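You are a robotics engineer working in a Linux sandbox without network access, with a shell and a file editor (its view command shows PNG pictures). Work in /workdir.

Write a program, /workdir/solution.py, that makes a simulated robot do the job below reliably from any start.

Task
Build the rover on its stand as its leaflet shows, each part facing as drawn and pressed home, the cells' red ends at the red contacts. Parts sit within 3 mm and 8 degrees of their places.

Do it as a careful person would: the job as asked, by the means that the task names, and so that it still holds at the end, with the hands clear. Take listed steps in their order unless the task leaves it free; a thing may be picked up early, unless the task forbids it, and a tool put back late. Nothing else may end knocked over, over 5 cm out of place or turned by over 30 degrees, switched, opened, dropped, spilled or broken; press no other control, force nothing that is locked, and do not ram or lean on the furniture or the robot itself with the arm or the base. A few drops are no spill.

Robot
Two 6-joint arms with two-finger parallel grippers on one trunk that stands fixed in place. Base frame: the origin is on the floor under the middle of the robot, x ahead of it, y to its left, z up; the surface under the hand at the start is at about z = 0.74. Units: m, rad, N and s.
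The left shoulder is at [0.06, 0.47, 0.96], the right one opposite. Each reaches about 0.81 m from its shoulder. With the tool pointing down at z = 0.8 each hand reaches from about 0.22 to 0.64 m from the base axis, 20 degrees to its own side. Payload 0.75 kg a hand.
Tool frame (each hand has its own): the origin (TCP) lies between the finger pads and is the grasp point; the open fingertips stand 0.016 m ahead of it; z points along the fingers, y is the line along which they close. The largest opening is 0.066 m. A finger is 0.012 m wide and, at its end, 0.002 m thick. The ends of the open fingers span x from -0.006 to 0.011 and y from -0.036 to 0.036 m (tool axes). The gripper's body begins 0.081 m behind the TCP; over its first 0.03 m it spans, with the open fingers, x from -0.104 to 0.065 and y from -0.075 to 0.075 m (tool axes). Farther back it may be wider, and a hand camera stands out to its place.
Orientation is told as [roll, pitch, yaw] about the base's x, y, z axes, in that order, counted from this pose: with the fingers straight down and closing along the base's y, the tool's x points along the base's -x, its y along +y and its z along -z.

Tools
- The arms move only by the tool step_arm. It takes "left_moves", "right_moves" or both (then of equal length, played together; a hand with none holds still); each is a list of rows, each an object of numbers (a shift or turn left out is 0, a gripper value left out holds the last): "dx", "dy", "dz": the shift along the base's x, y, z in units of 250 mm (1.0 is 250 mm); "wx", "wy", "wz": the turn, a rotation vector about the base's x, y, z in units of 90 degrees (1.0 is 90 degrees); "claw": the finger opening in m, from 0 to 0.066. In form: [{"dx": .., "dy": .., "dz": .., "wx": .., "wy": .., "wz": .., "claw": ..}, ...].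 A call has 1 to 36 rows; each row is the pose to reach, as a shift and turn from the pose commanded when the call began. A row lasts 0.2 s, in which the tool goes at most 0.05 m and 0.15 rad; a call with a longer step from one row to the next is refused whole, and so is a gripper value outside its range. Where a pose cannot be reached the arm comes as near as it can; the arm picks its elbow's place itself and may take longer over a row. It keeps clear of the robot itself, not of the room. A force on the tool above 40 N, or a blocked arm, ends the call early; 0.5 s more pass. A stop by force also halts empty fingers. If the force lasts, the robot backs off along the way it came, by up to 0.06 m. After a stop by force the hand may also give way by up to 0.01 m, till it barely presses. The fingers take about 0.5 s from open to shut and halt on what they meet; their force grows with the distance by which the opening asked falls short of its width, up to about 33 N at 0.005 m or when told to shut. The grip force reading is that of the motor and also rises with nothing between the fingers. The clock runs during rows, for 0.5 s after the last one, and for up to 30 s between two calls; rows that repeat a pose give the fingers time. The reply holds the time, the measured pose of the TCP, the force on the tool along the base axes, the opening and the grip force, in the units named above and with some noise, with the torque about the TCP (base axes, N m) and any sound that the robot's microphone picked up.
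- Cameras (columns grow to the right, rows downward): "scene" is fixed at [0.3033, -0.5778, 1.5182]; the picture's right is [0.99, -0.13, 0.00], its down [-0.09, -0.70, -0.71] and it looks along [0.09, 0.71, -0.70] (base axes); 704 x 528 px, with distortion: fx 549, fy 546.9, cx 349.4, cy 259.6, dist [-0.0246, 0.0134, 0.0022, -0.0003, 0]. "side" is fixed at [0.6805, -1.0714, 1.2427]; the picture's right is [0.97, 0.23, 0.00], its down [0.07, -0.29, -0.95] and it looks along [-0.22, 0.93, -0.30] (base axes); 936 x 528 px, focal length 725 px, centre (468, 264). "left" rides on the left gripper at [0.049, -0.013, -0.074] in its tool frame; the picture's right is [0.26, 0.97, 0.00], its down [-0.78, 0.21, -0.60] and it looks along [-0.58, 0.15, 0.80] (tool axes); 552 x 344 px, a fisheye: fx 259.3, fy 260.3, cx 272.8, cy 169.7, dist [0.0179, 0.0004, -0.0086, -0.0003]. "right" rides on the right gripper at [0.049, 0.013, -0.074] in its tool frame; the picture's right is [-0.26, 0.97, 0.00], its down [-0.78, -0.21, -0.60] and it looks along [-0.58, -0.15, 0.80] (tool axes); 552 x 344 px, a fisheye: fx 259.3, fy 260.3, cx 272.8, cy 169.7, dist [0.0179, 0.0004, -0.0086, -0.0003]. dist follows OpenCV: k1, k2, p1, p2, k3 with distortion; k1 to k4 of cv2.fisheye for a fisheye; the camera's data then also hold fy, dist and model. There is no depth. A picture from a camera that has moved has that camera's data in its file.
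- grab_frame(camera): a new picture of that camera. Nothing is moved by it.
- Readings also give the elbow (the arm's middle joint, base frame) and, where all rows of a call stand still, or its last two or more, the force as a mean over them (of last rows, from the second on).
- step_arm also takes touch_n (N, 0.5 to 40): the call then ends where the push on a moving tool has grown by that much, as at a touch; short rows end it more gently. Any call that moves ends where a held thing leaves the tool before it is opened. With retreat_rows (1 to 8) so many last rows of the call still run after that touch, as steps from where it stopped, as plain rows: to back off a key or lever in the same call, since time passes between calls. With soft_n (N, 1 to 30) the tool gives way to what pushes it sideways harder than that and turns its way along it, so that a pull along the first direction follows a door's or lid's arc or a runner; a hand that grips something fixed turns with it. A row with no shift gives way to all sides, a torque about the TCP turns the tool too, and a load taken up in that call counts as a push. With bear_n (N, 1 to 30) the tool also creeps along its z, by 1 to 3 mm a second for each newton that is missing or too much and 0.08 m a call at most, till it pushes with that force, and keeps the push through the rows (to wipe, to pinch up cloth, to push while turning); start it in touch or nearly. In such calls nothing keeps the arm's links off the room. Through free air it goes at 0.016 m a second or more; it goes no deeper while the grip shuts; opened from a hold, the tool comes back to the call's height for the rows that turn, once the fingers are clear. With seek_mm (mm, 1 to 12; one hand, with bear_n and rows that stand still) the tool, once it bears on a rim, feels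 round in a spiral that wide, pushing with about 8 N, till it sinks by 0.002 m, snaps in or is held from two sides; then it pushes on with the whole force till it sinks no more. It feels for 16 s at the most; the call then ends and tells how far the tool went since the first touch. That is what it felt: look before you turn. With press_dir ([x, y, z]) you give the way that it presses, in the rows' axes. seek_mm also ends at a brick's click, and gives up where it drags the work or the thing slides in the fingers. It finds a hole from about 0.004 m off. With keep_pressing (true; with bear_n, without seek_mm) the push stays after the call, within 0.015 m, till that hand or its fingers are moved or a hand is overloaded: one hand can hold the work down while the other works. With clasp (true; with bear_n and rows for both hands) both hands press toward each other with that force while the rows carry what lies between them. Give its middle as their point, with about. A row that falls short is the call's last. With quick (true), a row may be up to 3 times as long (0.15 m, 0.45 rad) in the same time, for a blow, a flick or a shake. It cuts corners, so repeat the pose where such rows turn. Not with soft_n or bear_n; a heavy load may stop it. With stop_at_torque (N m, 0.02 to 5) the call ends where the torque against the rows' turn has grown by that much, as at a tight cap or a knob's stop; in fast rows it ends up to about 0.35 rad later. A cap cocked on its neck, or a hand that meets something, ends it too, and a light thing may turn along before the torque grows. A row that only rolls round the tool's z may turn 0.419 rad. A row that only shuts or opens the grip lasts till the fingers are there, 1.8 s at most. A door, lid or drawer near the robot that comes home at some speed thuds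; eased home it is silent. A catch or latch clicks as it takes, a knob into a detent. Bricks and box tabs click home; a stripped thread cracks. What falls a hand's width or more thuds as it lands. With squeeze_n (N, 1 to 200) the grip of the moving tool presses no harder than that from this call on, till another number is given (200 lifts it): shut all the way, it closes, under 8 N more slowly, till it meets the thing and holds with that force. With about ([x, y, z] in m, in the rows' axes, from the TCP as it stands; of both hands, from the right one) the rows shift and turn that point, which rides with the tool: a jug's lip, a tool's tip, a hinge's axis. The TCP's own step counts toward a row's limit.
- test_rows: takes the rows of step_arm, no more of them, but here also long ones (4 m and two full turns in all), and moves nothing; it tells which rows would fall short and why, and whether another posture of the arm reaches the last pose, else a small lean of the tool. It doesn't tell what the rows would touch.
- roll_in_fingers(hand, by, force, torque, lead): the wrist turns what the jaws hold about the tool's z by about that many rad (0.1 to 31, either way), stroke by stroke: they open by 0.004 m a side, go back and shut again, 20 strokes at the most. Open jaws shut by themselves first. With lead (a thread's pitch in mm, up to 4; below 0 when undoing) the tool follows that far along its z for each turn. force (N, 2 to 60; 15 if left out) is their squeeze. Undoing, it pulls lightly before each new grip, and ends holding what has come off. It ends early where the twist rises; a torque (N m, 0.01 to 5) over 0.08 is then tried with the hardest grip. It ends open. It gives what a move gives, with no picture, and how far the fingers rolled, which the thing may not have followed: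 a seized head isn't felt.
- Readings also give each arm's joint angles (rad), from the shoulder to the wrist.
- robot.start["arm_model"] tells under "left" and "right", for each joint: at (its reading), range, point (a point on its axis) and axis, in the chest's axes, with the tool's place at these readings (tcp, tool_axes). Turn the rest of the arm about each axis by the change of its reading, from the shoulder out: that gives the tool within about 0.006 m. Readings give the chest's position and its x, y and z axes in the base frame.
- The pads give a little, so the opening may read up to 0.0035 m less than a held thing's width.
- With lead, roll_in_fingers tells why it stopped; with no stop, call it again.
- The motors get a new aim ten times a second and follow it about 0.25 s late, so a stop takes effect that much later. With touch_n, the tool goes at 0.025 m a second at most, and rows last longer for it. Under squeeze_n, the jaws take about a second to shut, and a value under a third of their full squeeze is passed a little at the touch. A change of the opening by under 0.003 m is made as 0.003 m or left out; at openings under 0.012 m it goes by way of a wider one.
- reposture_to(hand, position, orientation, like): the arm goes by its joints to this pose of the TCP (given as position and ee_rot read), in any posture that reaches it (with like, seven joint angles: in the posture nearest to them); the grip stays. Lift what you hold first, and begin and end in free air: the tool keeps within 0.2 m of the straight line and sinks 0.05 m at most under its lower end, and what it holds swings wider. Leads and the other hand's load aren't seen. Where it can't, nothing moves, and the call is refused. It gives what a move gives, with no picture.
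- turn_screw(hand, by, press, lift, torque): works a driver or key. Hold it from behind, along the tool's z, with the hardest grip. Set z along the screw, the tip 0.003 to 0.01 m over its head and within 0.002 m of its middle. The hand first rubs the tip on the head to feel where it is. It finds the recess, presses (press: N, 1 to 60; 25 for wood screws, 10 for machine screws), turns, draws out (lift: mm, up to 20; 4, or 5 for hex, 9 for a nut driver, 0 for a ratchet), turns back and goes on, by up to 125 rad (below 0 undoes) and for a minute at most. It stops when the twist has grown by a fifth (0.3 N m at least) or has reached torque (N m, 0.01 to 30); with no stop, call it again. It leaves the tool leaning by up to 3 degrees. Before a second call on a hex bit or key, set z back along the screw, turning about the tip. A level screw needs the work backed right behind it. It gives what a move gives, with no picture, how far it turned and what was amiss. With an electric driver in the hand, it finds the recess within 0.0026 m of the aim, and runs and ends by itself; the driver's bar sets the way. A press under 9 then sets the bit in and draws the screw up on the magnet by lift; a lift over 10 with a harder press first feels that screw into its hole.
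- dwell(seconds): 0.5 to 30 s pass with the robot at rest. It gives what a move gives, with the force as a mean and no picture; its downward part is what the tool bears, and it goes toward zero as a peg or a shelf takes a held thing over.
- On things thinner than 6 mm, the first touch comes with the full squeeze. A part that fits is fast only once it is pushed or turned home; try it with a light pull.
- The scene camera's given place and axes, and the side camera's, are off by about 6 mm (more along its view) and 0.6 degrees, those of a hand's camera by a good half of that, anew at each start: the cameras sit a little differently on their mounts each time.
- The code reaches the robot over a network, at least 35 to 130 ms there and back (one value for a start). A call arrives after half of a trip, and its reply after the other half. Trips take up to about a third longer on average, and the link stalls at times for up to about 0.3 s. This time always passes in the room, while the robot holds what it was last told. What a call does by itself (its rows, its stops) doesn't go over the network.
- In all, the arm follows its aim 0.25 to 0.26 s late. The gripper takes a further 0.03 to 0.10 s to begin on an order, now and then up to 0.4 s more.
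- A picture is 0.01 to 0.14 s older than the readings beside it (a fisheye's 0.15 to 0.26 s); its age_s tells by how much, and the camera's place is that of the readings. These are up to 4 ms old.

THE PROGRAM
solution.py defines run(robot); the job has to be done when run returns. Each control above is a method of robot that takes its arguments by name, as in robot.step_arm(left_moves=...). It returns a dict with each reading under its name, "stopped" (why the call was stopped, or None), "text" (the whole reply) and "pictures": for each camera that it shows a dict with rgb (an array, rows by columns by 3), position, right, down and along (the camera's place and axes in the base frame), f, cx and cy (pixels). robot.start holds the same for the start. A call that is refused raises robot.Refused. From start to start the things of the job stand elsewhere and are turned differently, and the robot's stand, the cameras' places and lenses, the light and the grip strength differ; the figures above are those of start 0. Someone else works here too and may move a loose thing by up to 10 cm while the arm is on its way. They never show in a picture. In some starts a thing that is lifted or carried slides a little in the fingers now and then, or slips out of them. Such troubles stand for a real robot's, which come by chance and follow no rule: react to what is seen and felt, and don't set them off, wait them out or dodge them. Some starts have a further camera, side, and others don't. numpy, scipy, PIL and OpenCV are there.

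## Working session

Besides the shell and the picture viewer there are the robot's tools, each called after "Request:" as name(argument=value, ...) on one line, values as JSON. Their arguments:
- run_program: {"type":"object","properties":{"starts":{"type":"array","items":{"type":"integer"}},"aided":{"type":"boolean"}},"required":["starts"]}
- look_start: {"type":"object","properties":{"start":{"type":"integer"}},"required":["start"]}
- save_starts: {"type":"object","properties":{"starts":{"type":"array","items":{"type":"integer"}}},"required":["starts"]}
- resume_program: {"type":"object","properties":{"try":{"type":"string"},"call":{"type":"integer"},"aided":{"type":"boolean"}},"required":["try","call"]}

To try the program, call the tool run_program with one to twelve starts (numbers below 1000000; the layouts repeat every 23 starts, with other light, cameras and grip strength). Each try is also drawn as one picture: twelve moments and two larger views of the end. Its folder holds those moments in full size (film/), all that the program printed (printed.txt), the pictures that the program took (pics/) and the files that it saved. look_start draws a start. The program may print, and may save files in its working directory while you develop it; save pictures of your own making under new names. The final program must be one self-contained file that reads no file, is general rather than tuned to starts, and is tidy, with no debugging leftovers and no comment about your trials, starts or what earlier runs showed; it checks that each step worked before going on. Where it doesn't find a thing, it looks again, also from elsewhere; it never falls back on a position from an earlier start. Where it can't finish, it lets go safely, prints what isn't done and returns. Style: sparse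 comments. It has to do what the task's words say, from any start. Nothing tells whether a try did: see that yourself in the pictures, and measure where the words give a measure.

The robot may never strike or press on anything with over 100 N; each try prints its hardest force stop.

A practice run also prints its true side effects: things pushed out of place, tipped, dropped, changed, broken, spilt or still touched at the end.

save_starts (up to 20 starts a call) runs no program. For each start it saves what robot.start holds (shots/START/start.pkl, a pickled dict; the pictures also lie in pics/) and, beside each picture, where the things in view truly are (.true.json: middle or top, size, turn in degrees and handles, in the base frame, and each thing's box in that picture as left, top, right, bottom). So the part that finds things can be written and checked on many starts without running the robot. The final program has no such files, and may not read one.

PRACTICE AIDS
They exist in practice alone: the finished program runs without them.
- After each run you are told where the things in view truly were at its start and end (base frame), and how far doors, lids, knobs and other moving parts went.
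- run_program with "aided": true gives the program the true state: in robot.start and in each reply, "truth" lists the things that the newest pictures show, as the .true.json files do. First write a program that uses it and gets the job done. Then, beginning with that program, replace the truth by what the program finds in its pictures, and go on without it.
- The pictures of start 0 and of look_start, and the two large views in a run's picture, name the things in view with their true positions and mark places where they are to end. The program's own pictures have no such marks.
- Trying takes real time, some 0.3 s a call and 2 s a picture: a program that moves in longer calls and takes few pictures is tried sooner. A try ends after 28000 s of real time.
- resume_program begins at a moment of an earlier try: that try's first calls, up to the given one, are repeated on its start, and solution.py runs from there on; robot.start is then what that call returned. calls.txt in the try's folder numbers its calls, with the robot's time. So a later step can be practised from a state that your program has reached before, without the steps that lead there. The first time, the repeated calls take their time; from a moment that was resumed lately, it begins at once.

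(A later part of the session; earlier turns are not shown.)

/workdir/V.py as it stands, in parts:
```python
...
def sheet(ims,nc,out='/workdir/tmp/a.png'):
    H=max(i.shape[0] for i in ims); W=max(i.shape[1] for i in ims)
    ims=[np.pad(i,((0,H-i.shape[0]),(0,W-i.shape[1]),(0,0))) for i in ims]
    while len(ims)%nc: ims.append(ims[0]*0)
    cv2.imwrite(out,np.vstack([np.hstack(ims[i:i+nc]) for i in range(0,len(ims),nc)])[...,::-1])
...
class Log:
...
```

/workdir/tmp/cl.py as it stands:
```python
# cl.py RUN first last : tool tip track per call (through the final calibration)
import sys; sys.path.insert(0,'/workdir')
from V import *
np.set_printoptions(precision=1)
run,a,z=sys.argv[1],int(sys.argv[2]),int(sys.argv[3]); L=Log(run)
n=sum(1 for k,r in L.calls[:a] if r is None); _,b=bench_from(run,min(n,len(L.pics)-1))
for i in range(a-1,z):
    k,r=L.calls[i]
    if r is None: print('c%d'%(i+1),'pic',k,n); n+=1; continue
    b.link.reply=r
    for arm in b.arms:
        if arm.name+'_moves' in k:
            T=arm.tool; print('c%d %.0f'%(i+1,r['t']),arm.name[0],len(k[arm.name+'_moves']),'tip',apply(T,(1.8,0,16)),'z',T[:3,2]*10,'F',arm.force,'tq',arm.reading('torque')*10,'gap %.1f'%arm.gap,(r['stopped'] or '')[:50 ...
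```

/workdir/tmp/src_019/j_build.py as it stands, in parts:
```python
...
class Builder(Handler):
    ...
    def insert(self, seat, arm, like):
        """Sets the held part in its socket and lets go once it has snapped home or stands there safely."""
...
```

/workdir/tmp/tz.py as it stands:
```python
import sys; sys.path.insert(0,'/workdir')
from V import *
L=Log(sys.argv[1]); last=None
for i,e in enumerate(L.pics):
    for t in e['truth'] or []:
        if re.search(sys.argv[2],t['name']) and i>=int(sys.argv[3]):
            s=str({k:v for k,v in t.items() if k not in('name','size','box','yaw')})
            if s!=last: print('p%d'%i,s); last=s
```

```bash
cd /workdir && export OMP_NUM_THREADS=1 && awk '$1>=1100 && $1<=1215' runs/019_start25/dbg.txt | sed -E 's/np\.float64\(([0-9.]{1,4})[0-9e-]*\)/\1/g; s/ +/ /g' | cut -c1-170; python tmp/cl.py 019_start25 745 772
```

```text
1104 c709 p175 grip range sensor 0.84 gap 13.9 [-0.3 0.1 0.1 -0.1 0.2 0. ] 
1126 c723 p176 closed range sensor [-0.7 0.6] gap 43.8 of 45.0 32.9
1134 c728 p177 grip range sensor 1.35 gap 43.8 [-0.4 -0.2 -0.1 0.7 0.9 0.2] 
1134 c728 p177 next range sensor left [('finish', 0.0)]
1139 c730 p178 grip range sensor 1.19 gap 43.8 [0.2 0. 0. 0.1 0.7 0.2] 
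1144 c732 p178 eyes 211.95534364194296 97.18546790432175
1144 c734 p180 watch range sensor 0.60 gap 43.8 [-0.2 0. 0.2 -0.4 -0.2 0.1] 
1144 c734 p180 peck range sensor 0
1150 c736 p181 touch right [ 74. 0. 101.5] [ 0.1 0.8 -0.6] cost 3.2 gap 0.0
1160 c745 p181 hold
1168 c753 p181 feel [0.3 0.4 1.6] push 4.7 [-0.7 0.4 5.8]
1169 c754 p181 press [ 0.2 -0.4 -0.4] push 13.4 [ 0.1 0.7 14.5] 0
1169 c755 p181 ~ None heard: snap
1171 c755 p181 press [ 0.2 -0.5 -1.5] push 16.6 [-0.4 0. 17.7] 1
1175 c758 p181 lift right 5.3 gap 0.0
1176 c759 p181 lift right 10.1 gap 6.2
1182 c763 p182 slid -1.2
1182 c765 p184 after range sensor True 1 0.92 [ 0.5 -0.2 0.2] 5.1 w [5.9] rss 595
1187 c767 p184 ~ stopped in row 3 (right hand): the force on the tool passed its limit at 56 N (the readings are from after the stop); the commanded pose is now the measu
1188 c768 p184 ~ stopped in row 4 (right hand): the force on the tool passed its limit at 55 N (the readings are from after the stop); the commanded pose is now the measu
1195 c772 p186 examine mast [0.8 0.7 0.7] [0.67] (0.95, 0.08)
1195 c772 p186 lies mast 298.4 85.9 0
1195 c772 p186 pick mast right cost 7.3 (0, 0) 34.0 [-1. 0. 0.3] [-2. 0. 93.] sunk -0.5 
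1214 c783 p187 closed mast [0.2 0.2] gap 33.0 of 34.0 33.1
1215 c785 p188 grip mast 0.51 gap 33.0 [-1. 1.3 -0.5 0.5 0.8 0.8] 
1215 c785 p188 next mast right [('finish', inf), ('hand_over', 8.2)]
c745 1160 r 4 tip [ 78.6   2.1 103.1] z [ 1.1  8.  -5.9] F [ 1.3  0.8 13. ] tq [1.3 1.  0.4] gap 0.0 
c746 1161 l 2 tip [-81.1  -0.2  90.4] z [ -0.2  -0.2 -10. ] F [-0.2 -0.8  0.9] tq [ 0.5  0.8 -0.4] gap 43.8 
c747 1162 l 2 tip [-81.1   1.2  85.2] z [ -0.2  -0.  -10. ] F [-0.5  0.6  0.7] tq [-0.8 -0.3 -0.2] gap 43.8 
c748 1163 l 2 tip [-81.8   1.4  84. ] z [ -0.2  -0.  -10. ] F [-0.6  1.7  1.5] tq [-0.2  0.3  0. ] gap 43.8 
c749 1164 l 2 tip [-80.9   0.2  82. ] z [ -0.2  -0.1 -10. ] F [0.8 0.  1.6] tq [0.5 0.1 0. ] gap 43.8 
c750 1165 l 2 tip [-81.    1.   79.2] z [ -0.2  -0.  -10. ] F [-0.1  1.4  0.5] tq [ 0.3  0.4 -0.2] gap 43.8 
c751 1166 l 2 tip [-80.9   0.3  78.5] z [ -0.2  -0.  -10. ] F [ 0.6 -0.7  0.4] tq [0.7 0.2 0.1] gap 43.8 
c752 1167 l 2 tip [-81.3   0.9  75.9] z [ -0.2  -0.  -10. ] F [0.5 0.5 2.7] tq [ 1.  -0.6  0. ] gap 43.8 
c753 1168 l 2 tip [-81.2   0.8  75.8] z [ -0.2  -0.  -10. ] F [-0.7  0.4  5.8] tq [ 1.6 -0.1 -0.2] gap 43.8 
c754 1169 l 4 tip [-81.    0.4  75.4] z [ -0.2  -0.1 -10. ] F [ 0.1  0.7 14.5] tq [1.6 0.4 0.2] gap 43.8 
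c755 1171 l 4 tip [-81.    0.3  74.3] z [ -0.2  -0.1 -10. ] F [-0.4  0.  17.7] tq [ 1.3 -1.2  0.2] gap 43.8  heard: snap
c756 1172 l 4 tip [-81.2   0.4  74.4] z [ -0.2   0.  -10. ] F [-1.6  1.7 -0.5] tq [-0.9 -2.1 -0.1] gap 43.8 
c757 1174 r 4 tip [ 78.3   2.3 102.4] z [ 1.1  8.  -5.9] F [-2.2 -0.6  2.8] tq [ 0.8  0.  -0.2] gap 0.0 
c758 1175 r 4 tip [ 76.1   0.9 107. ] z [ 1.1  8.  -6. ] F [13.8 13.9 -7.3] tq [ 0.5 -1.  -0.9] gap 0.0 
c759 1176 r 4 tip [ 74.    2.7 111.5] z [ 1.1  8.  -5.9] F [11.6 13.3 -7.9] tq [ 1.4 -1.2 -1.3] gap 6.2 
c760 1178 r 5 tip [ 72.    3.3 114. ] z [ 1.   7.9 -6.1] F [ 6.8  7.9 -7.1] tq [ 1.1 -1.4 -1.6] gap 6.0 
c761 1180 l 3 tip [-84.5  -0.9  72.5] z [ -0.2   0.  -10. ] F [ 1.7 -1.9  0. ] tq [-0.1  0.3  0.4] gap 59.8 
c762 1182 l 6 tip [-85.6  -1.1 107.1] z [ -0.2   0.  -10. ] F [ 0.4 -0.9 -1.9] tq [-0.8 -0.7 -0.3] gap 59.8 
c763 pic left 182
c764 pic left 183
c765 pic right 184
c766 1187 l 15 tip [-161.2  446.7  254.5] z [ -0.1  -0.3 -10. ] F [2.  0.4 0.2] tq [ 0.3  0.1 -0.1] gap 59.8 
c767 1188 r 10 tip [ 38.3  17.4 159.5] z [ 0.6  7.9 -6.1] F [-2.7 -1.6  0.5] tq [ 0.  -0.8  3. ] gap 65.9 stopped in row 3 (right hand): the force on the to
c768 1189 r 11 tip [ 25.6   7.5 175.5] z [ 0.2  7.9 -6.2] F [-3.4 -2.   0.1] tq [-0.6  0.   0. ] gap 65.9 stopped in row 4 (right hand): the force on the to heard: pop
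c769 1192 r 10 tip [ -17.6 -291.7   88.8] z [-4.6  1.7 -8.7] F [ 4.4  0.9 -1.4] tq [ 0.4 -0.3 -0.4] gap 65.9 
c770 pic right 185
c771 1195 r 12 tip [ -68.5 -233.6   65.2] z [ 1.8 -7.3 -6.6] F [-0.7 -1.3  1.2] tq [ 0.8 -0.2  0.3] gap 65.9 
c772 pic right 186
```

```bash
cd /workdir && cat src/g_parts.py
```

```text
# ---------------------------------------------------------------- parts

class Kind:
    """A kind of part: its shape, telling colours, the side it lies safely on, where to pinch it and its symmetry."""

    def __init__(self, solids, keys, underside, pinches, turns=1, axis=EZ, flips=False, edge=(0, 0, 0)):
        self.shape, self.keys, self.axis, self.round = Shape(solids, 0.7), keys, axis, turns > 4
        self.pinches, self.edge = pinches, edge
        shape = self.shape
        self.symmetries = np.array([pose(shape.middle, rot(axis * 2 * np.pi * k / turns) @ flip) @ pose(-shape.middle)
                                    for flip in [np.eye(3), rot(EZ * np.pi)][:1 + flips] for k in range(turns)])
        self.tip = self.symmetries[:, :3, 3].mean(0)
        self.skin = shape.points[np.argsort(shape.lot)[:70]]
        self.corners = shape.vertices[ConvexHull(shape.vertices).vertices]
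        mass = shape.halves.prod(1)
        self.centre = mass @ shape.centres / mass.sum()
        planes = hull(self.corners)[0]
        heights = -(planes[:, :3] @ self.centre + planes[:, 3])
        self.downs = np.array([n for n, h in zip(planes[:, :3], heights) if (planes[:, :3] @ n * h - heights).max() < 1e-3])
        self.rests = []
        for down in self.downs:
            if all((self.symmetries[:, :3, :3] @ down @ R[2]).min() > -0.98 for R in self.rests):
                self.rests.append(swing(down, -EZ))
        self.lying = self.laid(swing(self.downs[np.argmax(self.downs @ underside)], -EZ), np.zeros(3))

    def grasps(self):
        return Grasps(self)

    def edgewise(self, Gs):
        """Whether grasps hold the part by a thin edge, which a hard squeeze could shoot out of the fingers."""
        return np.abs(Gs[..., :3, 1] @ self.edge) > 0.9

    def lowest(self, Ts):
        return (Ts[..., 2, :3] @ self.corners.T).min(-1) + Ts[..., 2, 3]

    def laid(self, R, spot, floor=0.0):
        """Poses with the given rotations, their middle over a spot and their lowest point on a floor."""
        Ts = poses(spot - R @ self.shape.middle, R)
        Ts[..., 2, 3] += floor - self.lowest(Ts)
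        return Ts

    def unrest(self, Ts):
        """How far poses are from lying flat on the mat, from 0 to 1."""
        tilt = np.arccos(np.clip((-Ts[:, 2, :3] @ self.downs.T).max(1), -1, 1))
        return 1 - np.exp(-(tilt / (10 * DEG)) ** 2 - (self.lowest(Ts) / 5) ** 2)

    def gap(self, A, B):
        """Shift of the middle and turn from pose A to pose B, symmetry aside."""
        traces = np.einsum("ij,kij->k", A[:3, :3].T @ B[:3, :3], self.symmetries[:, :3, :3])
        turn = np.arccos(np.clip((traces.max() - 1) / 2, -1, 1))
        if self.round:
            cosine = (A[:3, :3] @ self.axis) @ (B[:3, :3] @ self.axis)
            turn = np.arccos(min(1, abs(cosine) if len(self.symmetries) > 24 else max(cosine, -1)))
        return np.linalg.norm(apply(A, self.shape.middle) - apply(B, self.shape.middle)), turn

    def distinct(self, Ts, count, shift, turn):
        kept = []
        for T in Ts:
            if len(kept) < count and all((np.array(self.gap(K, T)) > (shift, turn * DEG)).any() for K in kept):
                kept.append(T)
        return np.array(kept)

    def scorer(self, pictures, spot, reach):
        clues = [Clues(picture, spot, self.shape.radius + reach) for picture in pictures]
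        support = supporter(self.shape, clues, 1.0 if self.keys else 2.0)
        return lambda Ts, spread: (support(Ts, spread) - 0.12 * self.unrest(Ts)
                                   - 0.05 * np.maximum(-self.lowest(Ts) - 2 - spread / 2, 0))

    def guesses(self, score, spot, doubt, known=()):
        """Likely poses of a loose part whose middle is about doubt mm from a spot; the best comes first."""
        R = (about(2, np.arange(36) * 10 * DEG)[:, None] @ np.array(self.rests)).reshape(-1, 3, 3)
        R = np.concatenate([np.resize(R, (1300, 3, 3)), Rotation.random(900, random_state=RANDOM).as_matrix()])
        Ts = self.laid(R, spot + RANDOM.normal(size=(len(R), 3)) * doubt * 0.6)
        lift = np.maximum(spot[2] - Ts[:, 2, :3] @ self.shape.middle - Ts[:, 2, 3], 0)
        Ts[:, 2, 3] += lift * (RANDOM.random(len(Ts)) < 0.4)
        size = max(2.5, self.shape.radius / 6)
        Ts = self.distinct(Ts[np.argsort(-score(Ts, max(size, doubt / 2)))[:200]], 14, 2.5 * size, 28)
        Ts = np.concatenate([Ts, np.reshape(known, (-1, 4, 4))])
        turn = min(14, 400 / self.shape.radius)
        Ts = anneal(score, Ts, self.shape.middle, size * np.array([1, 0.8, 0.6, 0.5]), turn * np.array([1, 0.8, 0.6, 0.5]))[0]
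        R = Ts[0, :3, :3] @ np.concatenate([about(axis, np.arange(1, 18) * 20 * DEG) for axis in range(3)])
        turned = self.laid(R, apply(Ts[0], self.shape.middle), max(self.lowest(Ts[0]), 0))
        Ts = np.concatenate([self.distinct(Ts, 5, size, 15), self.distinct(turned[np.argsort(-score(turned, size))], 4, size, 15)])
        scale = np.array([0.5, 0.4, 0.3, 0.2, 0.15])
        return anneal(score, Ts, self.shape.middle, size * scale, turn * scale, 36)


class Grasps:
    """Tool poses in a part's frame that pinch it, with their widths and costs."""

    def __init__(self, kind):
        Ts, widths, costs, family = map(np.concatenate, zip(*itertools.starmap(self.pinching, kind.pinches)))
        centres, radii = hand_at(Ts, widths + 6)
        free = clearance([(kind.shape, pose())], centres, radii, 3) > 0
        self.Ts, self.widths, self.costs = Ts[free], widths[free], costs[free]
        self.family = np.unique(family[free], axis=0, return_inverse=True)[1].ravel()
        self.laying = lying_cost(kind, self.Ts, self.widths)

    @staticmethod
    def pinching(axis, centre, half, cost):
        """Grasps across a block: from all round, at several spots and depths."""
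        closing, half = np.eye(3)["xyz".index(axis)], np.array(half, float)
        u, v = np.eye(3)[closing == 0]
        spots = [np.linspace(-1, 1, n) * (h - 3) if n > 1 else [0] for h in (half @ u, half @ v) for n in [min(int(h / 5.5) * 2 + 1, 5)]]
        angle, flip, a, b, back = np.array(list(itertools.product(range(0, 360, 15), (-1, 1), *spots, (0, 1.2, 2.4, 3.6)))).T
        y, z = np.outer(flip, closing), np.outer(np.cos(angle * DEG), u) + np.outer(np.sin(angle * DEG), v)
        R = np.stack([np.cross(y, z), y, z], -1)
        pads = np.outer(a, u) + np.outer(b, v) - back[:, None] * z
        patch = np.array([(i, 0, k) for i in range(-4, 5, 2) for k in range(-4, 5, 2)]) @ R.transpose(0, 2, 1) + pads[:, None]
        overlap = np.clip((half - np.abs(patch)) / 2 + 0.5, 0, 1)[..., closing == 0].prod(2).mean(1)
        overlap /= overlap.max()
        family = np.c_[angle // 30, flip, (pads + centre + back[:, None] * z) // 14, np.abs(y)]
        found = poses(pads + centre - R @ PAD, R), np.full(len(R), 2 * half @ closing), cost + 0.12 * back + 1.5 * (1 - overlap), family
        return [x[overlap > 0.4] for x in found]

    def best(self, costs, count):
        """Indices of the cheapest grasps that differ from each other."""
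        order = np.argsort(costs)[:np.isfinite(costs).sum()]
        return order[np.sort(np.unique(self.family[order], return_index=True)[1])][:count]


def tightness(room):
    return np.where(room > 0.2, 1.5 * np.exp(-np.abs(room)), np.inf)


def lying_cost(kind, Ts, widths):
    """What it costs to set a part down on the mat, or take it from there, with each grasp."""
    centres, radii = hand_at(Ts, widths + 6)
    up = (kind.lying @ kind.symmetries)[:, 2]
    up = np.unique(up.round(3), axis=0)
    return np.min([tightness((centres @ row[:3] + row[3] - radii).min(1)) + 2 * (1 + Ts[:, :3, 2] @ row[:3]) for row in up], 0)


# A pinch is a closing axis, the middle and half sizes of the block between the fingers, and a cost.
KINDS = {
    "cell": Kind(cell(), ("lime",), -EZ, [("x", (0, 0, 9), (9, 11, 4), 0)], 24, EY),
    "wheel": Kind(wheel(), ("yellow",), EY, [("x", (0, 0, 0), (27.7, 8, 4), 0), ("y", (0, 0, 21), (5.4, 10, 5), 0.5)], 24, EY, True),
    "computer": Kind(computer(), ("green",), -EZ, [
        ("y", (35.5, 0, 9.1), (8.4, 15.2, 7.5), 0.3), ("x", (35.5, 0, 9.1), (8.4, 10, 7.5), 0.6),
        ("y", (-27, 0, 5.6), (4.6, 14.7, 4), 0.5), ("x", (-27, 0, 5.6), (4.6, 10, 4), 0.5),
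        ("y", (6, 0, 3.9), (5, 12.2, 2.3), 1), ("x", (6, 0, 3.9), (12.2, 5, 2.3), 1),
        ("z", (0, 22, 0.8), (25, 5, 0.8), 2.5), ("z", (0, -22, 0.8), (25, 5, 0.8), 2.5)]),
    "bumper": Kind(bumper(), ("red",), EX, [("x", (0, 0, 14), (6, 40, 6), 0), ("z", (0, 33, 14), (6, 13, 6), 0.3),
                                            ("z", (0, -33, 14), (6, 13, 6), 0.3)], 2),
    "motor board": Kind(motor_board(), ("red", "blue"), -EX, [
        ("y", (0, 0, 8.3), (12, 20, 0.8), 0.5), ("y", (-7, 0, 13.5), (4.3, 19.3, 5.2), 0.3),
        ("x", (-7, 0, 14), (4.3, 5, 4.7), 0.5), ("x", (0, 0, 8.3), (12, 14, 0.8), 0.7),
        ("z", (7, 0, 8.7), (4, 5, 1.2), 2), ("y", (0, 0, 3.7), (2.2, 12.5, 3.7), 0.7)]),
    "range sensor": Kind(range_sensor(), ("teal",), -EX, [
        ("y", (0, 0, 21.5), (1.2, 22.5, 10.5), 0), ("x", (-6.2, 13, 21.8), (7.4, 5.4, 5.4), 0.3),
        ("x", (-6.2, -13, 21.8), (7.4, 5.4, 5.4), 0.3), ("y", (0, 0, 5.4), (1.2, 5, 5.4), 1)]),
    "fuse": Kind(fuse(), ("pink",), EX, [("y", (0, 0, 15), (2.5, 9.5, 5), 0), ("y", (0, 0, 10), (2.5, 9.5, 3), 0.3),
                                         ("x", (0, 0, 13.5), (2.5, 5, 6.5), 0.8), ("z", (0, 0, 10), (2.5, 5, 10), 1.5)], 2, edge=EZ),
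    "heat sink": Kind(heat_sink(), ("copper",), -EZ, [("y", (0, 0, 8), (10, 10, 8), 0), ("z", (0, 0, 8), (10, 10, 8), 1)], 4),
    "lamp": Kind(lamp(), ("orange",), -EZ, [("y", (0, 0, 14), (4, 7, 6), 0), ("y", (0, 0, 4), (3, 3.5, 4), 1.5)], 24),
    "scanner": Kind(scanner(), ("white",), -EZ, [("y", (0, 0, 23), (4, 21, 11), 0), ("y", (0, 0, 6), (4, 6, 5.4), 1.5)], 24),
    "mast": Kind(mast(), (), -EX, [("y", (0, 0, 43), (5.4, 6.6, 28), 0), ("x", (0, 0, 43), (8, 5.4, 28), 0),
                                   ("y", (-2, 0, 88), (10.9, 17, 13), 0.1), ("x", (-2, 0, 98), (11, 10, 4), 0.8)]),
}


class Part:
    """T is where it lies, None while that isn't known; grip is its pose in its holder's tool frame."""

    def __init__(self, name):
        self.name, self.kind = name, KINDS[name]
        self.shape, self.skin = self.kind.shape, self.kind.skin
        self.T = self.holder = self.grip = self.width = self.seat = None
        self.dismissed, self.likeness, self.pressed = [], 0.0, 0

    @property
    def middle(self):
        return apply(self.T, self.shape.middle)


# A push beyond the end of the stand tips the chassis, unless a fingertip holds it down on one of the rests.
STAND_END, RESTS = -65.7, np.array([(74, 0), (42.6, 7), (42.6, -7)])


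class Seat:
    """A part's place on the chassis: how high above it the part meets the rim and is surely in, and where to press it."""

    def __init__(self, name, at, depth, inside, tops, push=-EZ):
        self.name, self.T, self.depth, self.inside, self.tops, self.push = name, pose(at), depth, inside, tops, push
        self.overhangs = at[0] < STAND_END


SEATS = [Seat("cell", (x, 0, 56.5), 16, 10, [(0, 0, 18)]) for x in (24.0, -9.8)]
SEATS += [Seat("fuse", (63.8, -28.8, 56.2), 7, 4.2, [(0, 0, 20)])]
SEATS += [Seat("lamp", (-58.55, y, 55.4), 8, 4.8, [(0, 0, 24)]) for y in (-30.75, 30.75)]
SEATS += [Seat("computer", (7.1, 0, 81.5), 6, 2.8, [(6, 0, 2.4), (-12, 0, 1.6)]),
          Seat("heat sink", (13.1, 0, 83.9), 4, 1.8, [(0, 0, 16)]),
          Seat("motor board", (-19.9, 0, 83.6), 7.5, 4.3, [(1, 0, 9.1), (-4.5, 5, 18.7), (-4.5, -5, 18.7)]),
          Seat("scanner", (86.6, 0, 65.5), 12, 8, [(-2, 0, 36)]),
          Seat("bumper", (-104.25, 0, 55.05), 8, 4.8, [(0, 0, 20)]),
          Seat("range sensor", (-81.4, 0, 58.4), 11, 7, [(0, 0, 32)]),
          Seat("mast", (-55.55, 0, 56.45), 12, 8, [(0, 0, 102)])]
SEATS += [Seat("wheel", (x, side * 56.7, 40.7), 12, 7, [(0, side * 9, 7)], -side * EY) for side in (-1, 1) for x in (59.0, -44.5)]
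RACKED = {"cell": [pose((x, 159.8, 4)) for x in (-75.7, -115.7)], "wheel": [pose((92.2, 171 + 46 * k, 31.7)) for k in range(4)]}
```

```bash
cd /workdir && export OMP_NUM_THREADS=1 && cat tmp/ps.py; python tmp/ps.py 019_start25 181 182 183 184; python tmp/cl.py 019_start25 735 746; grep -n "def scanner" -A12 src/c_models.py; grep -h -E "touch|lift" runs/019_start*/dbg.txt | sed -E 's/ +/ /g' | cut -c1-110 | head -80
```

```text
# sheet of whole pictures with the believed outlines: ps.py RUN i j k ...
import sys; sys.path.insert(0,'/workdir')
from V import *
L=Log(sys.argv[1]); ims=[]
for i in map(int,sys.argv[2:]):
    p=L.pic(i); outl=[Outline(p,s,T,[b for b in p.bodies if b[1] is not T],3) for s,T in p.bodies if s is CHASSIS or any(s is k.shape for k in KINDS.values())]
    im=overlay(p,[o for o in outl if len(o.pixels)],1.4 if p.rgb.shape[1]<600 else 1.1); cv2.putText(im,'p%d'%i,(3,14),0,.5,(255,255,0),1); ims.append(im)
sheet(ims,2)
c735 1150 r 19 tip [ 78.5  -2.5 133.7] z [ 1.1  7.9 -6. ] F [-3.8 -3.1  0.1] tq [ 0.3  0.  -0.6] gap 0.0 
c736 pic right 181
c737 1152 r 4 tip [ 79.8   1.2 113.4] z [ 1.1  7.9 -6. ] F [-4.  -2.6  0.9] tq [0.  0.6 0.5] gap 0.0 
c738 1153 r 2 tip [ 81.2   1.8 112.8] z [ 1.2  7.9 -6. ] F [0.8 0.  1.2] tq [-0.1 -0.3  0.1] gap 0.0 
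c739 1154 r 2 tip [ 78.2   1.6 107.5] z [ 1.   7.9 -6. ] F [-1.7 -0.9  0.8] tq [-0.1 -0.9 -0.5] gap 0.0 
c740 1155 r 2 tip [ 78.1   1.8 105.7] z [ 1.1  7.9 -6. ] F [ 0.1 -0.6  1.2] tq [0.1 0.1 0.8] gap 0.0 
c741 1156 r 2 tip [ 78.3   1.2 103.6] z [ 1.1  7.9 -6. ] F [2.4 0.2 1.8] tq [-0.3  0.7  1. ] gap 0.0 
c742 1157 r 2 tip [ 78.5   1.5 103.5] z [ 1.1  7.9 -6. ] F [0.  0.1 2.2] tq [-0.1  0.5 -0.1] gap 0.0 
c743 1158 r 2 tip [ 78.5   2.1 103.4] z [ 1.1  7.9 -6. ] F [-0.9 -0.6  5. ] tq [-0.1  0.7  0.4] gap 0.0 
c744 1159 r 4 tip [ 78.6   2.1 103.1] z [ 1.1  8.  -6. ] F [-1.8 -2.8 11.5] tq [ 1.6  0.7 -1. ] gap 0.0 
c745 1160 r 4 tip [ 78.6   2.1 103.1] z [ 1.1  8.  -5.9] F [ 1.3  0.8 13. ] tq [1.3 1.  0.4] gap 0.0 
c746 1161 l 2 tip [-81.1  -0.2  90.4] z [ -0.2  -0.2 -10. ] F [-0.2 -0.8  0.9] tq [ 0.5  0.8 -0.4] gap 43.8 
112:def scanner():
113-    return [rod("black", (0, 0), [(6.0, 0), (6.0, 12.0)]),
114-            rod("white", (0, 0), [(21.0, 12.0), (21.0, 21.8)]),
115-            rod("black", (0, 0), [(19.3, 21.8), (19.3, 28.8)]),
116-            rod("white", (0, 0), [(21.0, 28.8), (21.0, 33.8), (19.1, 36.0)])]
117-
118-
119-def bumper():
120-    return [box("black", (0, 0), (2.6, 15.0), (0, 8.0)),
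121-            box("red", (0, 0), (6.0, 50.0), (8.0, 20.0), corner=3.0)]
122-
123-
124-def mast():
 877 c540 p136 touch right [ 74. 0. 101.5] [ 0.3 0.7 -0.7] cost 3.7 gap 0.0
 906 c563 p136 lift right 11.7 gap 0.0
1046 c645 p155 touch right [ 74. 0. 101.5] [ 0.3 0.7 -0.7] cost 3.1 gap 0.0
1074 c667 p155 lift right 9.9 gap 0.0
1228 c758 p173 touch left [ 74. 0. 101.5] [ 0. -0.8 -0.6] cost 2.7 gap 0.0
1254 c780 p173 lift left 8.7 gap 0.0
1388 c859 p192 touch right [ 74. 0. 101.5] [-0.1 0.8 -0.5] cost 3.1 gap 0.0
1417 c885 p192 lift right 10.9 gap 0.0
 668 c424 p105 touch left [-4.9 0. 84.1] [-0. -0.3 -1. ] cost 0.3 gap 0.0
 677 c431 p105 lift left 9.8 gap 0.0
 965 c616 p147 touch right [ 74. 0. 101.5] [-0. 0.7 -0.7] cost 2.9 gap 0.0
1000 c640 p147 lift right 11.4 gap 0.0
1084 c696 p161 touch right [ 74. 0. 101.5] [-0.1 0.8 -0.5] cost 3.4 gap 0.0
1122 c727 p161 lift right 11.9 gap 0.0
 808 c515 p132 touch left [ 74. 0. 101.5] [ 0. -0.8 -0.6] cost 2.7 gap 0.0
 829 c532 p132 lift left 11.3 gap 0.0
 961 c613 p151 touch right [ 74. 0. 101.5] [-0.2 0.7 -0.6] cost 3.0 gap 0.0
 985 c632 p151 lift right 9.7 gap 0.0
 989 c635 p164 touch left [ 74. 0. 101.5] [-0. -0.6 -0.8] cost 2.2 gap 0.0
1011 c655 p164 lift left 10.4 gap 0.0
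1150 c736 p181 touch right [ 74. 0. 101.5] [ 0.1 0.8 -0.6] cost 3.2 gap 0.0
1175 c758 p181 lift right 5.3 gap 0.0
1176 c759 p181 lift right 10.1 gap 6.2
1314 c802 p180 touch right [ 73.1 0. 101.5] [-0. 0.7 -0.7] cost 2.5 gap 0.0
1342 c825 p180 lift right 9.6 gap 0.0
1936 c1156 p253 touch left [ 74. 0. 101.5] [ 0. -0.8 -0.6] cost 2.8 gap 0.0
1966 c1171 p253 lift left 10.9 gap 0.0
1987 c1183 p258 touch left [ 74. 0. 101.5] [ 0. -0.8 -0.6] cost 2.8 gap 0.0
2017 c1199 p258 lift left 10.1 gap 0.0
2040 c1212 p263 touch left [ 74. 0. 101.5] [ 0. -0.8 -0.6] cost 2.8 gap 0.0
2078 c1235 p263 lift left 10.7 gap 0.0
1022 c652 p161 touch left [ 73.6 0. 101.5] [-0.1 -0.5 -0.9] cost 1.6 gap 0.0
1052 c678 p161 lift left 12.4 gap 0.0
1449 c890 p209 touch right [43.3 -7. 98.1] [ 0.2 0.8 -0.5] cost 4.5 gap 0.0
1474 c912 p209 lift right 8.9 gap 0.0
1561 c916 p235 touch right [ 73.2 0. 101.5] [-0. 0.7 -0.7] cost 2.8 gap 0.0
1580 c932 p235 lift right 11.3 gap 0.0
1701 c1004 p252 touch right [ 73.2 0. 101.5] [ 0.1 0.6 -0.8] cost 2.5 gap 0.0
1729 c1028 p252 lift right 10.7 gap 0.0
```

View /workdir/tmp/a.png

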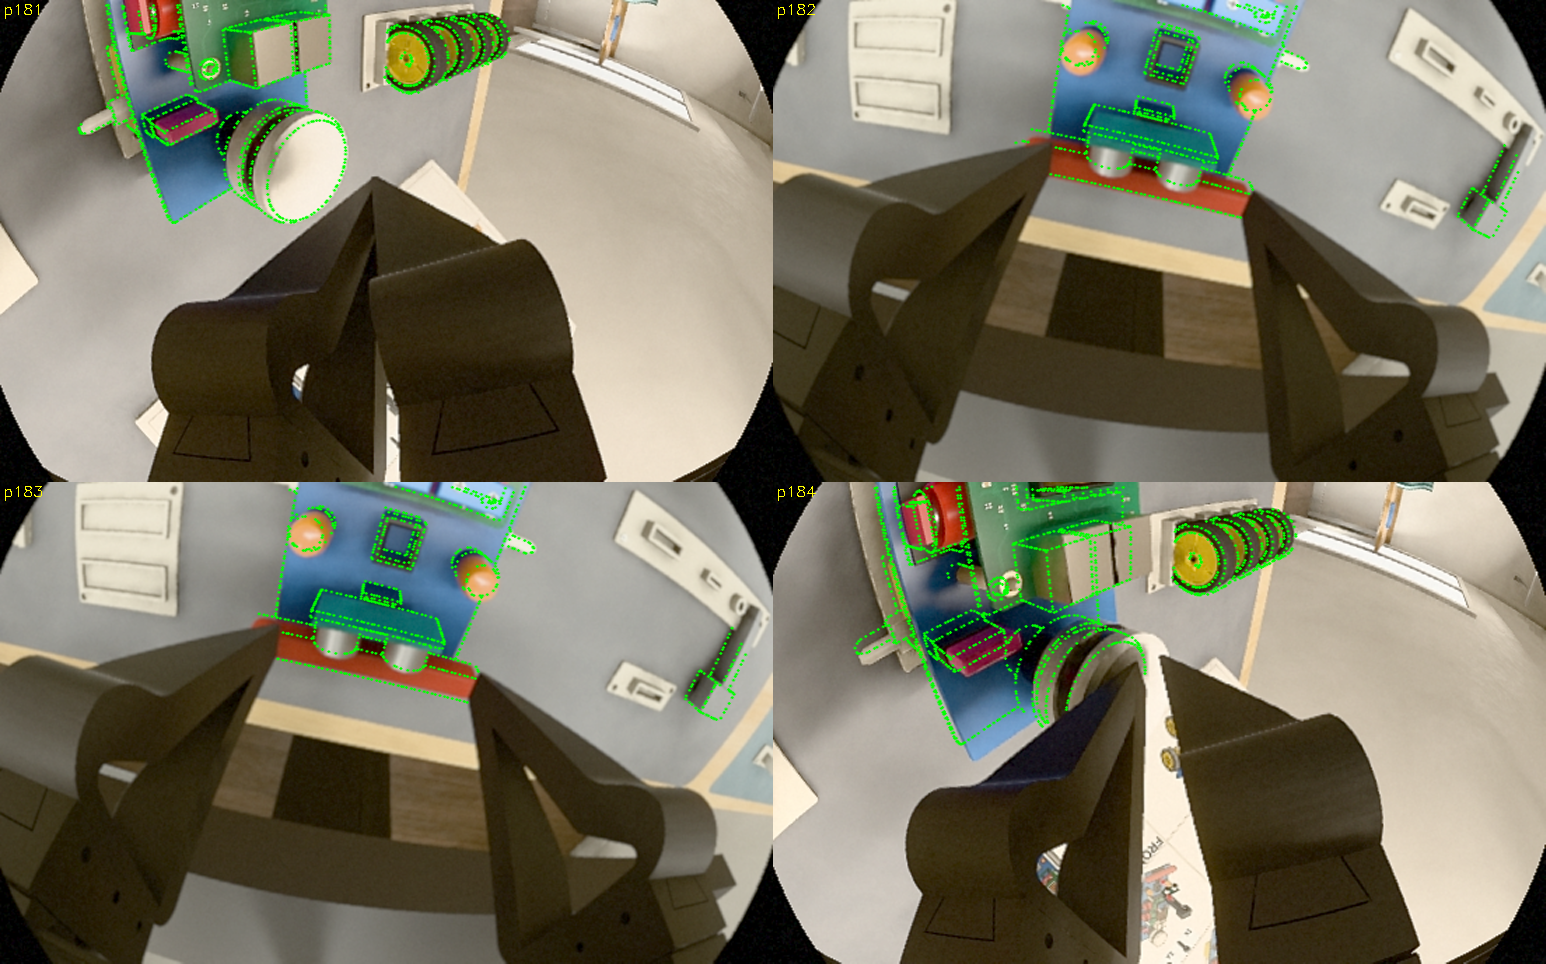

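```bash
cd /workdir && export OMP_NUM_THREADS=1 && cat > tmp/z20.py <<'E'
import sys; sys.path.insert(0,'/workdir')
from V import *
L=Log('019_start25'); ims=[]
for i in (181,184):
    rgb=cv2.imdecode(L.pics[i]['jpg'],1)
    c=rgb[60:240,140:380]; c=(255*(c/255.)**.55).astype(np.uint8)
    ims.append(cv2.resize(c,None,fx=3.2,fy=3.2,interpolation=cv2.INTER_CUBIC))
sheet(ims,2)
E
python tmp/z20.py; python tmp/tz.py 019_start25 'scanner|chassis|bumper' 178 | head -40; grep -n "def fingers" -A32 src/c_models.py; grep -n "def hand_spheres" -A32 src/c_models.py
```

```text
p178 {'centre': [0.55, 0.031, 0.823], 'tilt': 0, 'foot_top_z': [0.805, 0.841]}
p178 {'centre': [0.358, 0.031, 0.806], 'tilt': 0, 'foot_top_z': [0.796, 0.816]}
p179 {'centre': [0.55, 0.031, 0.823], 'tilt': 0, 'foot_top_z': [0.805, 0.841]}
p179 {'centre': [0.358, 0.031, 0.806], 'tilt': 0, 'foot_top_z': [0.796, 0.816]}
p180 {'centre': [0.55, 0.031, 0.823], 'tilt': 0, 'foot_top_z': [0.805, 0.841]}
p180 {'centre': [0.358, 0.031, 0.806], 'tilt': 0, 'foot_top_z': [0.796, 0.816]}
p181 {'centre': [0.55, 0.031, 0.823], 'tilt': 0, 'foot_top_z': [0.805, 0.841]}
p181 {'centre': [0.358, 0.031, 0.806], 'tilt': 0, 'foot_top_z': [0.796, 0.816]}
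p182 {'centre': [0.546, 0.029, 0.836], 'tilt': 5, 'foot_top_z': [0.816, 0.856]}
p182 {'centre': [0.356, 0.03, 0.802], 'tilt': 5, 'foot_top_z': [0.791, 0.814]}
p183 {'centre': [0.546, 0.029, 0.836], 'tilt': 5, 'foot_top_z': [0.816, 0.857]}
p183 {'centre': [0.356, 0.03, 0.802], 'tilt': 5, 'foot_top_z': [0.791, 0.814]}
p184 {'centre': [0.546, 0.029, 0.836], 'tilt': 5, 'foot_top_z': [0.816, 0.857]}
p184 {'centre': [0.356, 0.03, 0.802], 'tilt': 5, 'foot_top_z': [0.791, 0.814]}
p185 {'centre': [0.537, 0.03, 0.833], 'tilt': 4, 'foot_top_z': [0.813, 0.853]}
p185 {'centre': [0.346, 0.03, 0.803], 'tilt': 4, 'foot_top_z': [0.792, 0.813]}
p186 {'centre': [0.537, 0.03, 0.833], 'tilt': 4, 'foot_top_z': [0.813, 0.853]}
p186 {'centre': [0.346, 0.03, 0.803], 'tilt': 4, 'foot_top_z': [0.792, 0.813]}
p187 {'centre': [0.537, 0.03, 0.833], 'tilt': 4, 'foot_top_z': [0.813, 0.853]}
p187 {'centre': [0.346, 0.03, 0.803], 'tilt': 4, 'foot_top_z': [0.792, 0.813]}
p188 {'centre': [0.537, 0.03, 0.833], 'tilt': 4, 'foot_top_z': [0.813, 0.853]}
p188 {'centre': [0.346, 0.03, 0.803], 'tilt': 4, 'foot_top_z': [0.792, 0.813]}
p189 {'centre': [0.537, 0.03, 0.833], 'tilt': 4, 'foot_top_z': [0.813, 0.853]}
p189 {'centre': [0.346, 0.03, 0.803], 'tilt': 4, 'foot_top_z': [0.792, 0.813]}
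p190 {'centre': [0.537, 0.03, 0.833], 'tilt': 4, 'foot_top_z': [0.813, 0.853]}
p190 {'centre': [0.346, 0.03, 0.803], 'tilt': 4, 'foot_top_z': [0.792, 0.813]}
p191 {'centre': [0.537, 0.03, 0.833], 'tilt': 4, 'foot_top_z': [0.813, 0.853]}
p191 {'centre': [0.346, 0.03, 0.803], 'tilt': 4, 'foot_top_z': [0.792, 0.813]}
p192 {'centre': [0.537, 0.03, 0.833], 'tilt': 4, 'foot_top_z': [0.813, 0.853]}
p192 {'centre': [0.346, 0.03, 0.803], 'tilt': 4, 'foot_top_z': [0.792, 0.813]}
p193 {'centre': [0.537, 0.03, 0.833], 'tilt': 4, 'foot_top_z': [0.813, 0.853]}
p193 {'centre': [0.346, 0.03, 0.803], 'tilt': 4, 'foot_top_z': [0.792, 0.813]}
p194 {'centre': [0.537, 0.03, 0.833], 'tilt': 4, 'foot_top_z': [0.813, 0.853]}
p194 {'centre': [0.346, 0.03, 0.803], 'tilt': 4, 'foot_top_z': [0.792, 0.813]}
p195 {'centre': [0.537, 0.03, 0.833], 'tilt': 4, 'foot_top_z': [0.813, 0.853]}
p195 {'centre': [0.346, 0.03, 0.803], 'tilt': 4, 'foot_top_z': [0.792, 0.813]}
p196 {'centre': [0.537, 0.03, 0.833], 'tilt': 4, 'foot_top_z': [0.813, 0.853]}
p196 {'centre': [0.346, 0.03, 0.803], 'tilt': 4, 'foot_top_z': [0.792, 0.813]}
p197 {'centre': [0.537, 0.03, 0.833], 'tilt': 4, 'foot_top_z': [0.813, 0.853]}
p197 {'centre': [0.346, 0.03, 0.803], 'tilt': 4, 'foot_top_z': [0.792, 0.813]}
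143:def fingers(gap, colour):
144-    blade = [(x, y, 16) for x in (-3.05, 6.7) for y in (-0.05, 2.15)] + [(17.7, 6.2, -36), (17.7, 25, -36), (-19, 25, -36)]
145-    blade += [(-28.5, 7.3, -57), (-28.5, 27.1, -57), (18.2, 7.3, -57), (18.2, 27.1, -57)]
146-    boss = loft([(circle(9.6), y) for y in (7.5, 26.6)], (16.8, -49.2), "y")
147-    root = loft([(rectangle(19.1, 9.5), z) for z in (-81, -57)], (-0.9, 17.5), "z")
148-    return [(colour, (np.array(points) + (0, gap / 2, 0)) * (1, side, 1), None, 0, "z")
149-            for side in (1, -1) for points in (blade, boss, root)]
150-
151-
152-def palm():
153-    return [box("blind", (0, 0), (22, 75), (-120, -81)), box("blind", (-32, 0), (72, 34), (-135, -82)),
154-            rod("blind", (0, 0), [(40, -200), (40, -135)])]
155-
156-
157-@functools.cache
158-def hand_spheres(side):
159-    """Centres, radii and, for the fingers, the side to which they open; far from the tips they leave more room."""
160-    rows = []
161-    for h in (1.2, 3.5, 6.5, 10.3, 15, 21, 28.5, 38, 50, 65, 83):
162-        k = min(h, 58)
163-        r = 1.0 + 0.16 * k
164-        for x in np.linspace(-3.05 - 0.35 * k + r, 6.7 + 0.21 * k - r, 4 if h < 5 else 3):
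165-            rows += [(x, s * (0.12 * k + r), 16 - h, r + 0.05 * h, s) for s in (-1, 1)]
166-    rows += [(17, s * 17, -49, 15, s) for s in (-1, 1)]
167-    rows += [(0, y, -99, 27, 0) for y in (-56, -28, 0, 28, 56)]
168-    rows += [(0, 0, -130, 44, 0), (0, 0, -165, 44, 0), (0, 0, -200, 50, 0), (-45, 0, -112, 27, 0),
169-             (-80, -8, -104, 34, 0), (-80, 8, -104, 34, 0), (52, 13 * side, -86, 23, 0), (35, 13 * side, -110, 23, 0)]
170-    rows = np.array(rows)
171-    return rows[:, :3], rows[:, 3], rows[:, 4]
172-
173-
174-def hand_at(Ts, gap, side=0):
175-    """Spheres that fill a hand at each tool pose."""
158:def hand_spheres(side):
159-    """Centres, radii and, for the fingers, the side to which they open; far from the tips they leave more room."""
160-    rows = []
161-    for h in (1.2, 3.5, 6.5, 10.3, 15, 21, 28.5, 38, 50, 65, 83):
162-        k = min(h, 58)
163-        r = 1.0 + 0.16 * k
164-        for x in np.linspace(-3.05 - 0.35 * k + r, 6.7 + 0.21 * k - r, 4 if h < 5 else 3):
165-            rows += [(x, s * (0.12 * k + r), 16 - h, r + 0.05 * h, s) for s in (-1, 1)]
166-    rows += [(17, s * 17, -49, 15, s) for s in (-1, 1)]
167-    rows += [(0, y, -99, 27, 0) for y in (-56, -28, 0, 28, 56)]
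168-    rows += [(0, 0, -130, 44, 0), (0, 0, -165, 44, 0), (0, 0, -200, 50, 0), (-45, 0, -112, 27, 0),
169-             (-80, -8, -104, 34, 0), (-80, 8, -104, 34, 0), (52, 13 * side, -86, 23, 0), (35, 13 * side, -110, 23, 0)]
170-    rows = np.array(rows)
171-    return rows[:, :3], rows[:, 3], rows[:, 4]
172-
173-
174-def hand_at(Ts, gap, side=0):
175-    """Spheres that fill a hand at each tool pose."""
176-    centres, radii, opening = hand_spheres(side)
177-    local = centres + (np.minimum(gap, 66.0)[..., None] * opening / 2)[..., None] * EY
178-    return local @ np.swapaxes(Ts[..., :3, :3], -1, -2) + Ts[..., None, :3, 3], radiiTraceback (most recent call last):
  File "/workdir/tmp/tz.py", line 8, in <module>
    if s!=last: print('p%d'%i,s); last=s
                ~~~~~^^^^^^^^^^^
BrokenPipeError: [Errno 32] Broken pipe
```

View /workdir/tmp/a.png

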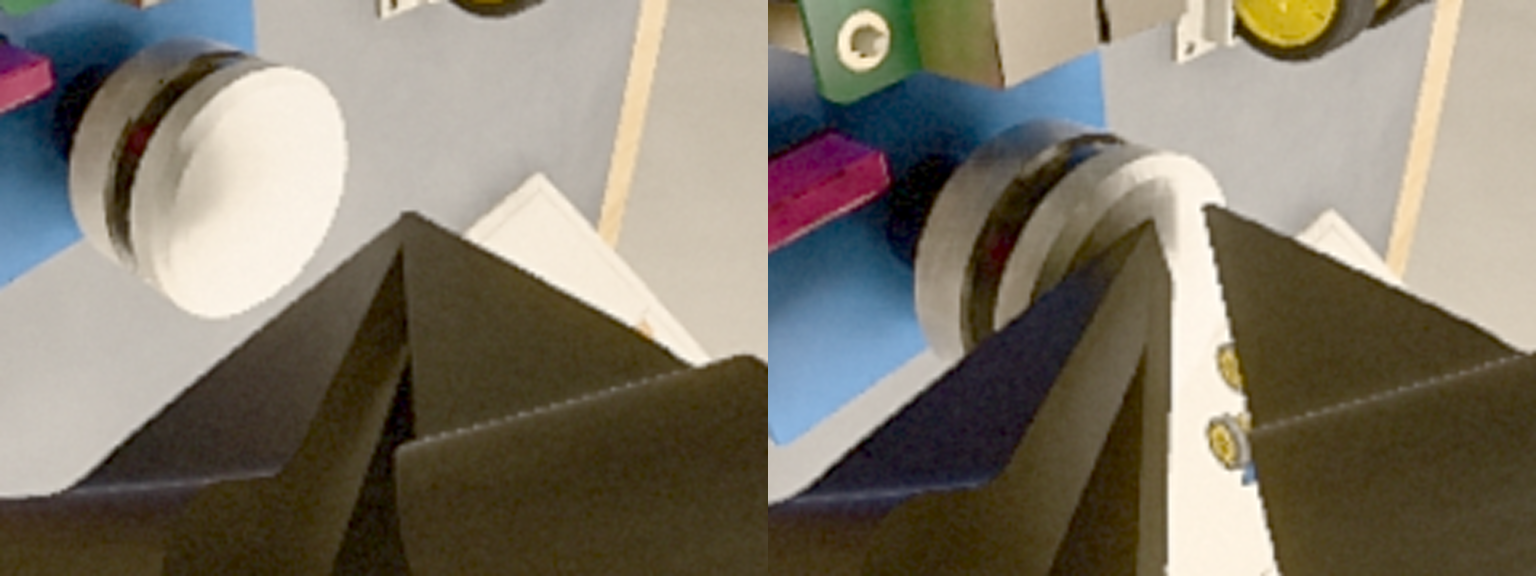

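```bash
cd /workdir && ls runs | tr '\n' ' '; echo; grep -n -i -B2 -A12 "lift_off" tmp/e19.py | head -60; for r in runs/01[4-8]_*; do grep -H -E "touch|force on the tool" $r/dbg.txt | sed -E 's/ +/ /g; s/runs\///; s/\/dbg.txt//' | cut -c1-100; done | grep -B1 "stopped" | head -70
```

```text
003_start1 004_start0 005_start0 006_start4 007_start4 008_start19 008_start6 008_start8 009_start4 010_start0 010_start13 010_start20 010_start4 011_start0 011_start13 012_start13 013_start13 014_start0 014_start13 014_start20 014_start4 014_start6 014_start9 015_start20 016_start1 016_start10 016_start11 016_start12 016_start14 016_start17 016_start2 016_start22 016_start3 016_start5 016_start7 016_start9 017_start1 017_start11 017_start14 017_start17 017_start2 017_start22 017_start7 018_start1 018_start12 018_start13 018_start17 018_start2 018_start22 018_start3 018_start9 019_start15 019_start16 019_start18 019_start21 019_start25 019_start32 019_start35 019_start36 
166-
167-    @staticmethod
168:    def lift_off(arm, point, way):
169-        """Takes the fingertips off again, opening them a little where they cling."""
170-        arm.ease(point, way)
171-        begin = arm.tool
172-        for claw in (None, 5):
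173-            arm.glide(shifted(begin, -12 * unit(way + begin[:3, 2])), 0.15, claw)
174-            dbg("  lift", arm.name, "%.1f" % apart(begin, arm.tool)[0], "gap %.1f" % arm.gap)
175-            if apart(begin, arm.tool)[0] > 6:
176-                break
177-        arm.glide(shifted(arm.tool, -20 * way), 0.2)
178-
179-''')
180-cut(J,'    @contextlib.contextmanager','    def watch','''    @contextlib.contextmanager
--
192-        yield tip is not None or not seat.overhangs
193-        if tip is not None:
194:            self.lift_off(arm, tip, -EZ)
195-
196-''')
197-sub(J,'''            if (np.array(part.kind.gap(grip, part.grip)) < (2.5, 2.5 * DEG)).all():
198-                return
199-
200-    def drive(self, arm, seat, goal):
201-        """Feels for the socket and, once the part stands in it, presses it in."""''','''            if (np.array(part.kind.gap(grip, part.grip)) < (2.5, 2.5 * DEG)).all():
202-                break
203-        if not arm.reaches(self.place(seat, like, -2) @ inv(part.grip)):
204-            arm.shunned.append(arm.tool)
205-            raise Trouble(f"the {part.name} doesn't reach its seat as it is held")
206-
--
234-                part.pressed += 1
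235-            arm.ease(tip, seat.push)
236:        self.lift_off(arm, tip, seat.push)
237-        if self.link.snaps > snaps:
238-            self.settle(part, seat)
239-''')
240-sub(J,'elif part.pressed < 2:','elif part.pressed < 3:')
014_start0:1027 c710 p133 touch right [42.6 -7. 98.1] [ 0.2 0.8 -0.5] cost 4.4
014_start0:1326 c936 p163 ~ stopped in row 3 (left hand): the force on the tool passed its limit at 
--
014_start20:2456 c1601 p279 touch right [ 74. 0. 101.5] [ 0. 0.5 -0.9] cost 1.7
014_start20:2636 c1729 p296 ~ stopped in row 17 (right hand): the force on the tool passed its limit
014_start20:2701 c1766 p304 ~ stopped in row 2 (right hand): the force on the tool passed its limit 
--
016_start11:1080 c741 p166 touch right [ 73.8 0. 101.5] [-0.2 0.7 -0.6] cost 2.9
016_start11:1410 c963 p205 ~ stopped in row 4 (right hand): the force on the tool passed its limit a
016_start11:1421 c971 p209 ~ stopped in row 2 (right hand): the force on the tool passed its limit a
016_start12: 301 c193 p47 ~ stopped in row 1 (right hand): the force on the tool passed its limit at
--
016_start17:1236 c814 p192 touch right [43. -7. 98.1] [-0.2 0.7 -0.6] cost 4.8
016_start2:1362 c885 p232 ~ stopped in row 1 (right hand): the force on the tool passed its limit at
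--
016_start7:1849 c1238 p269 touch right [ 74. 0. 101.5] [ 0. 0.5 -0.9] cost 1.6
016_start7:2150 c1430 p303 ~ stopped in row 6 (left hand): the force on the tool passed its limit at
--
016_start9:1427 c963 p225 touch left [-28.6 10. 102.3] [ 0.8 -0.3 -0.6] cost 4.7
016_start9:1469 c1004 p228 ~ stopped in row 3 (left hand): the force on the tool passed its limit at
--
017_start14: 766 c525 p165 X 15 C (1, 0) touch [0.2 0.7 5.7] push 3.7 [-7.7 -7.4 5.8] [ 1.1 20.6 -11
017_start14: 766 c528 p167 ~ stopped in row 3 (right hand): it sank and bears again, or is held from
017_start14: 779 c528 p167 builtin stopped in row 3 (right hand): it sank and bears again, or is hel
--
017_start2:1003 c655 p207 X 21 C (0, -1) touch [-0.4 2.1 20.6] push 4.5 [-3.8 2.7 19.1] [-30.8 114.4
017_start2:1003 c658 p209 ~ stopped in row 3 (right hand): it sank and bears again, or is held from 
017_start2:1007 c658 p209 builtin stopped in row 3 (right hand): it sank and bears again, or is held
--
017_start7: 759 c548 p168 builtin None the right tool went since the first touch: [0.0009, 0.0005, -
017_start7: 776 c564 p176 ~ stopped in row 2 (right hand): the force on the tool passed its limit at
--
017_start7: 936 c677 p210 X 23 C (0, 0) touch [0.2 0.9 8.3] push 5.0 [0.3 1.6 7.4] [-6.1 45.5 30.2 6
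017_start7: 936 c680 p212 ~ stopped in row 3 (right hand): it sank and bears again, or is held from 
017_start7: 950 c680 p212 builtin stopped in row 3 (right hand): it sank and bears again, or is held
--
018_start3:1288 c820 p185 touch right [ 74.7 0. 101.5] [-0.2 0.7 -0.6] cost 2.9
018_start3:1647 c1042 p225 ~ stopped in row 4 (right hand): the force on the tool passed its limit a
018_start3:1659 c1051 p229 ~ stopped in row 2 (right hand): the force on the tool passed its limit a
018_start9: 222 c136 p35 ~ stopped in row 2 (left hand): the force on the tool passed its limit at 4grep: runs/014_start9/dbg.txt: No such file or directory
grep: runs/015_start20/dbg.txt: No such file or directory
```

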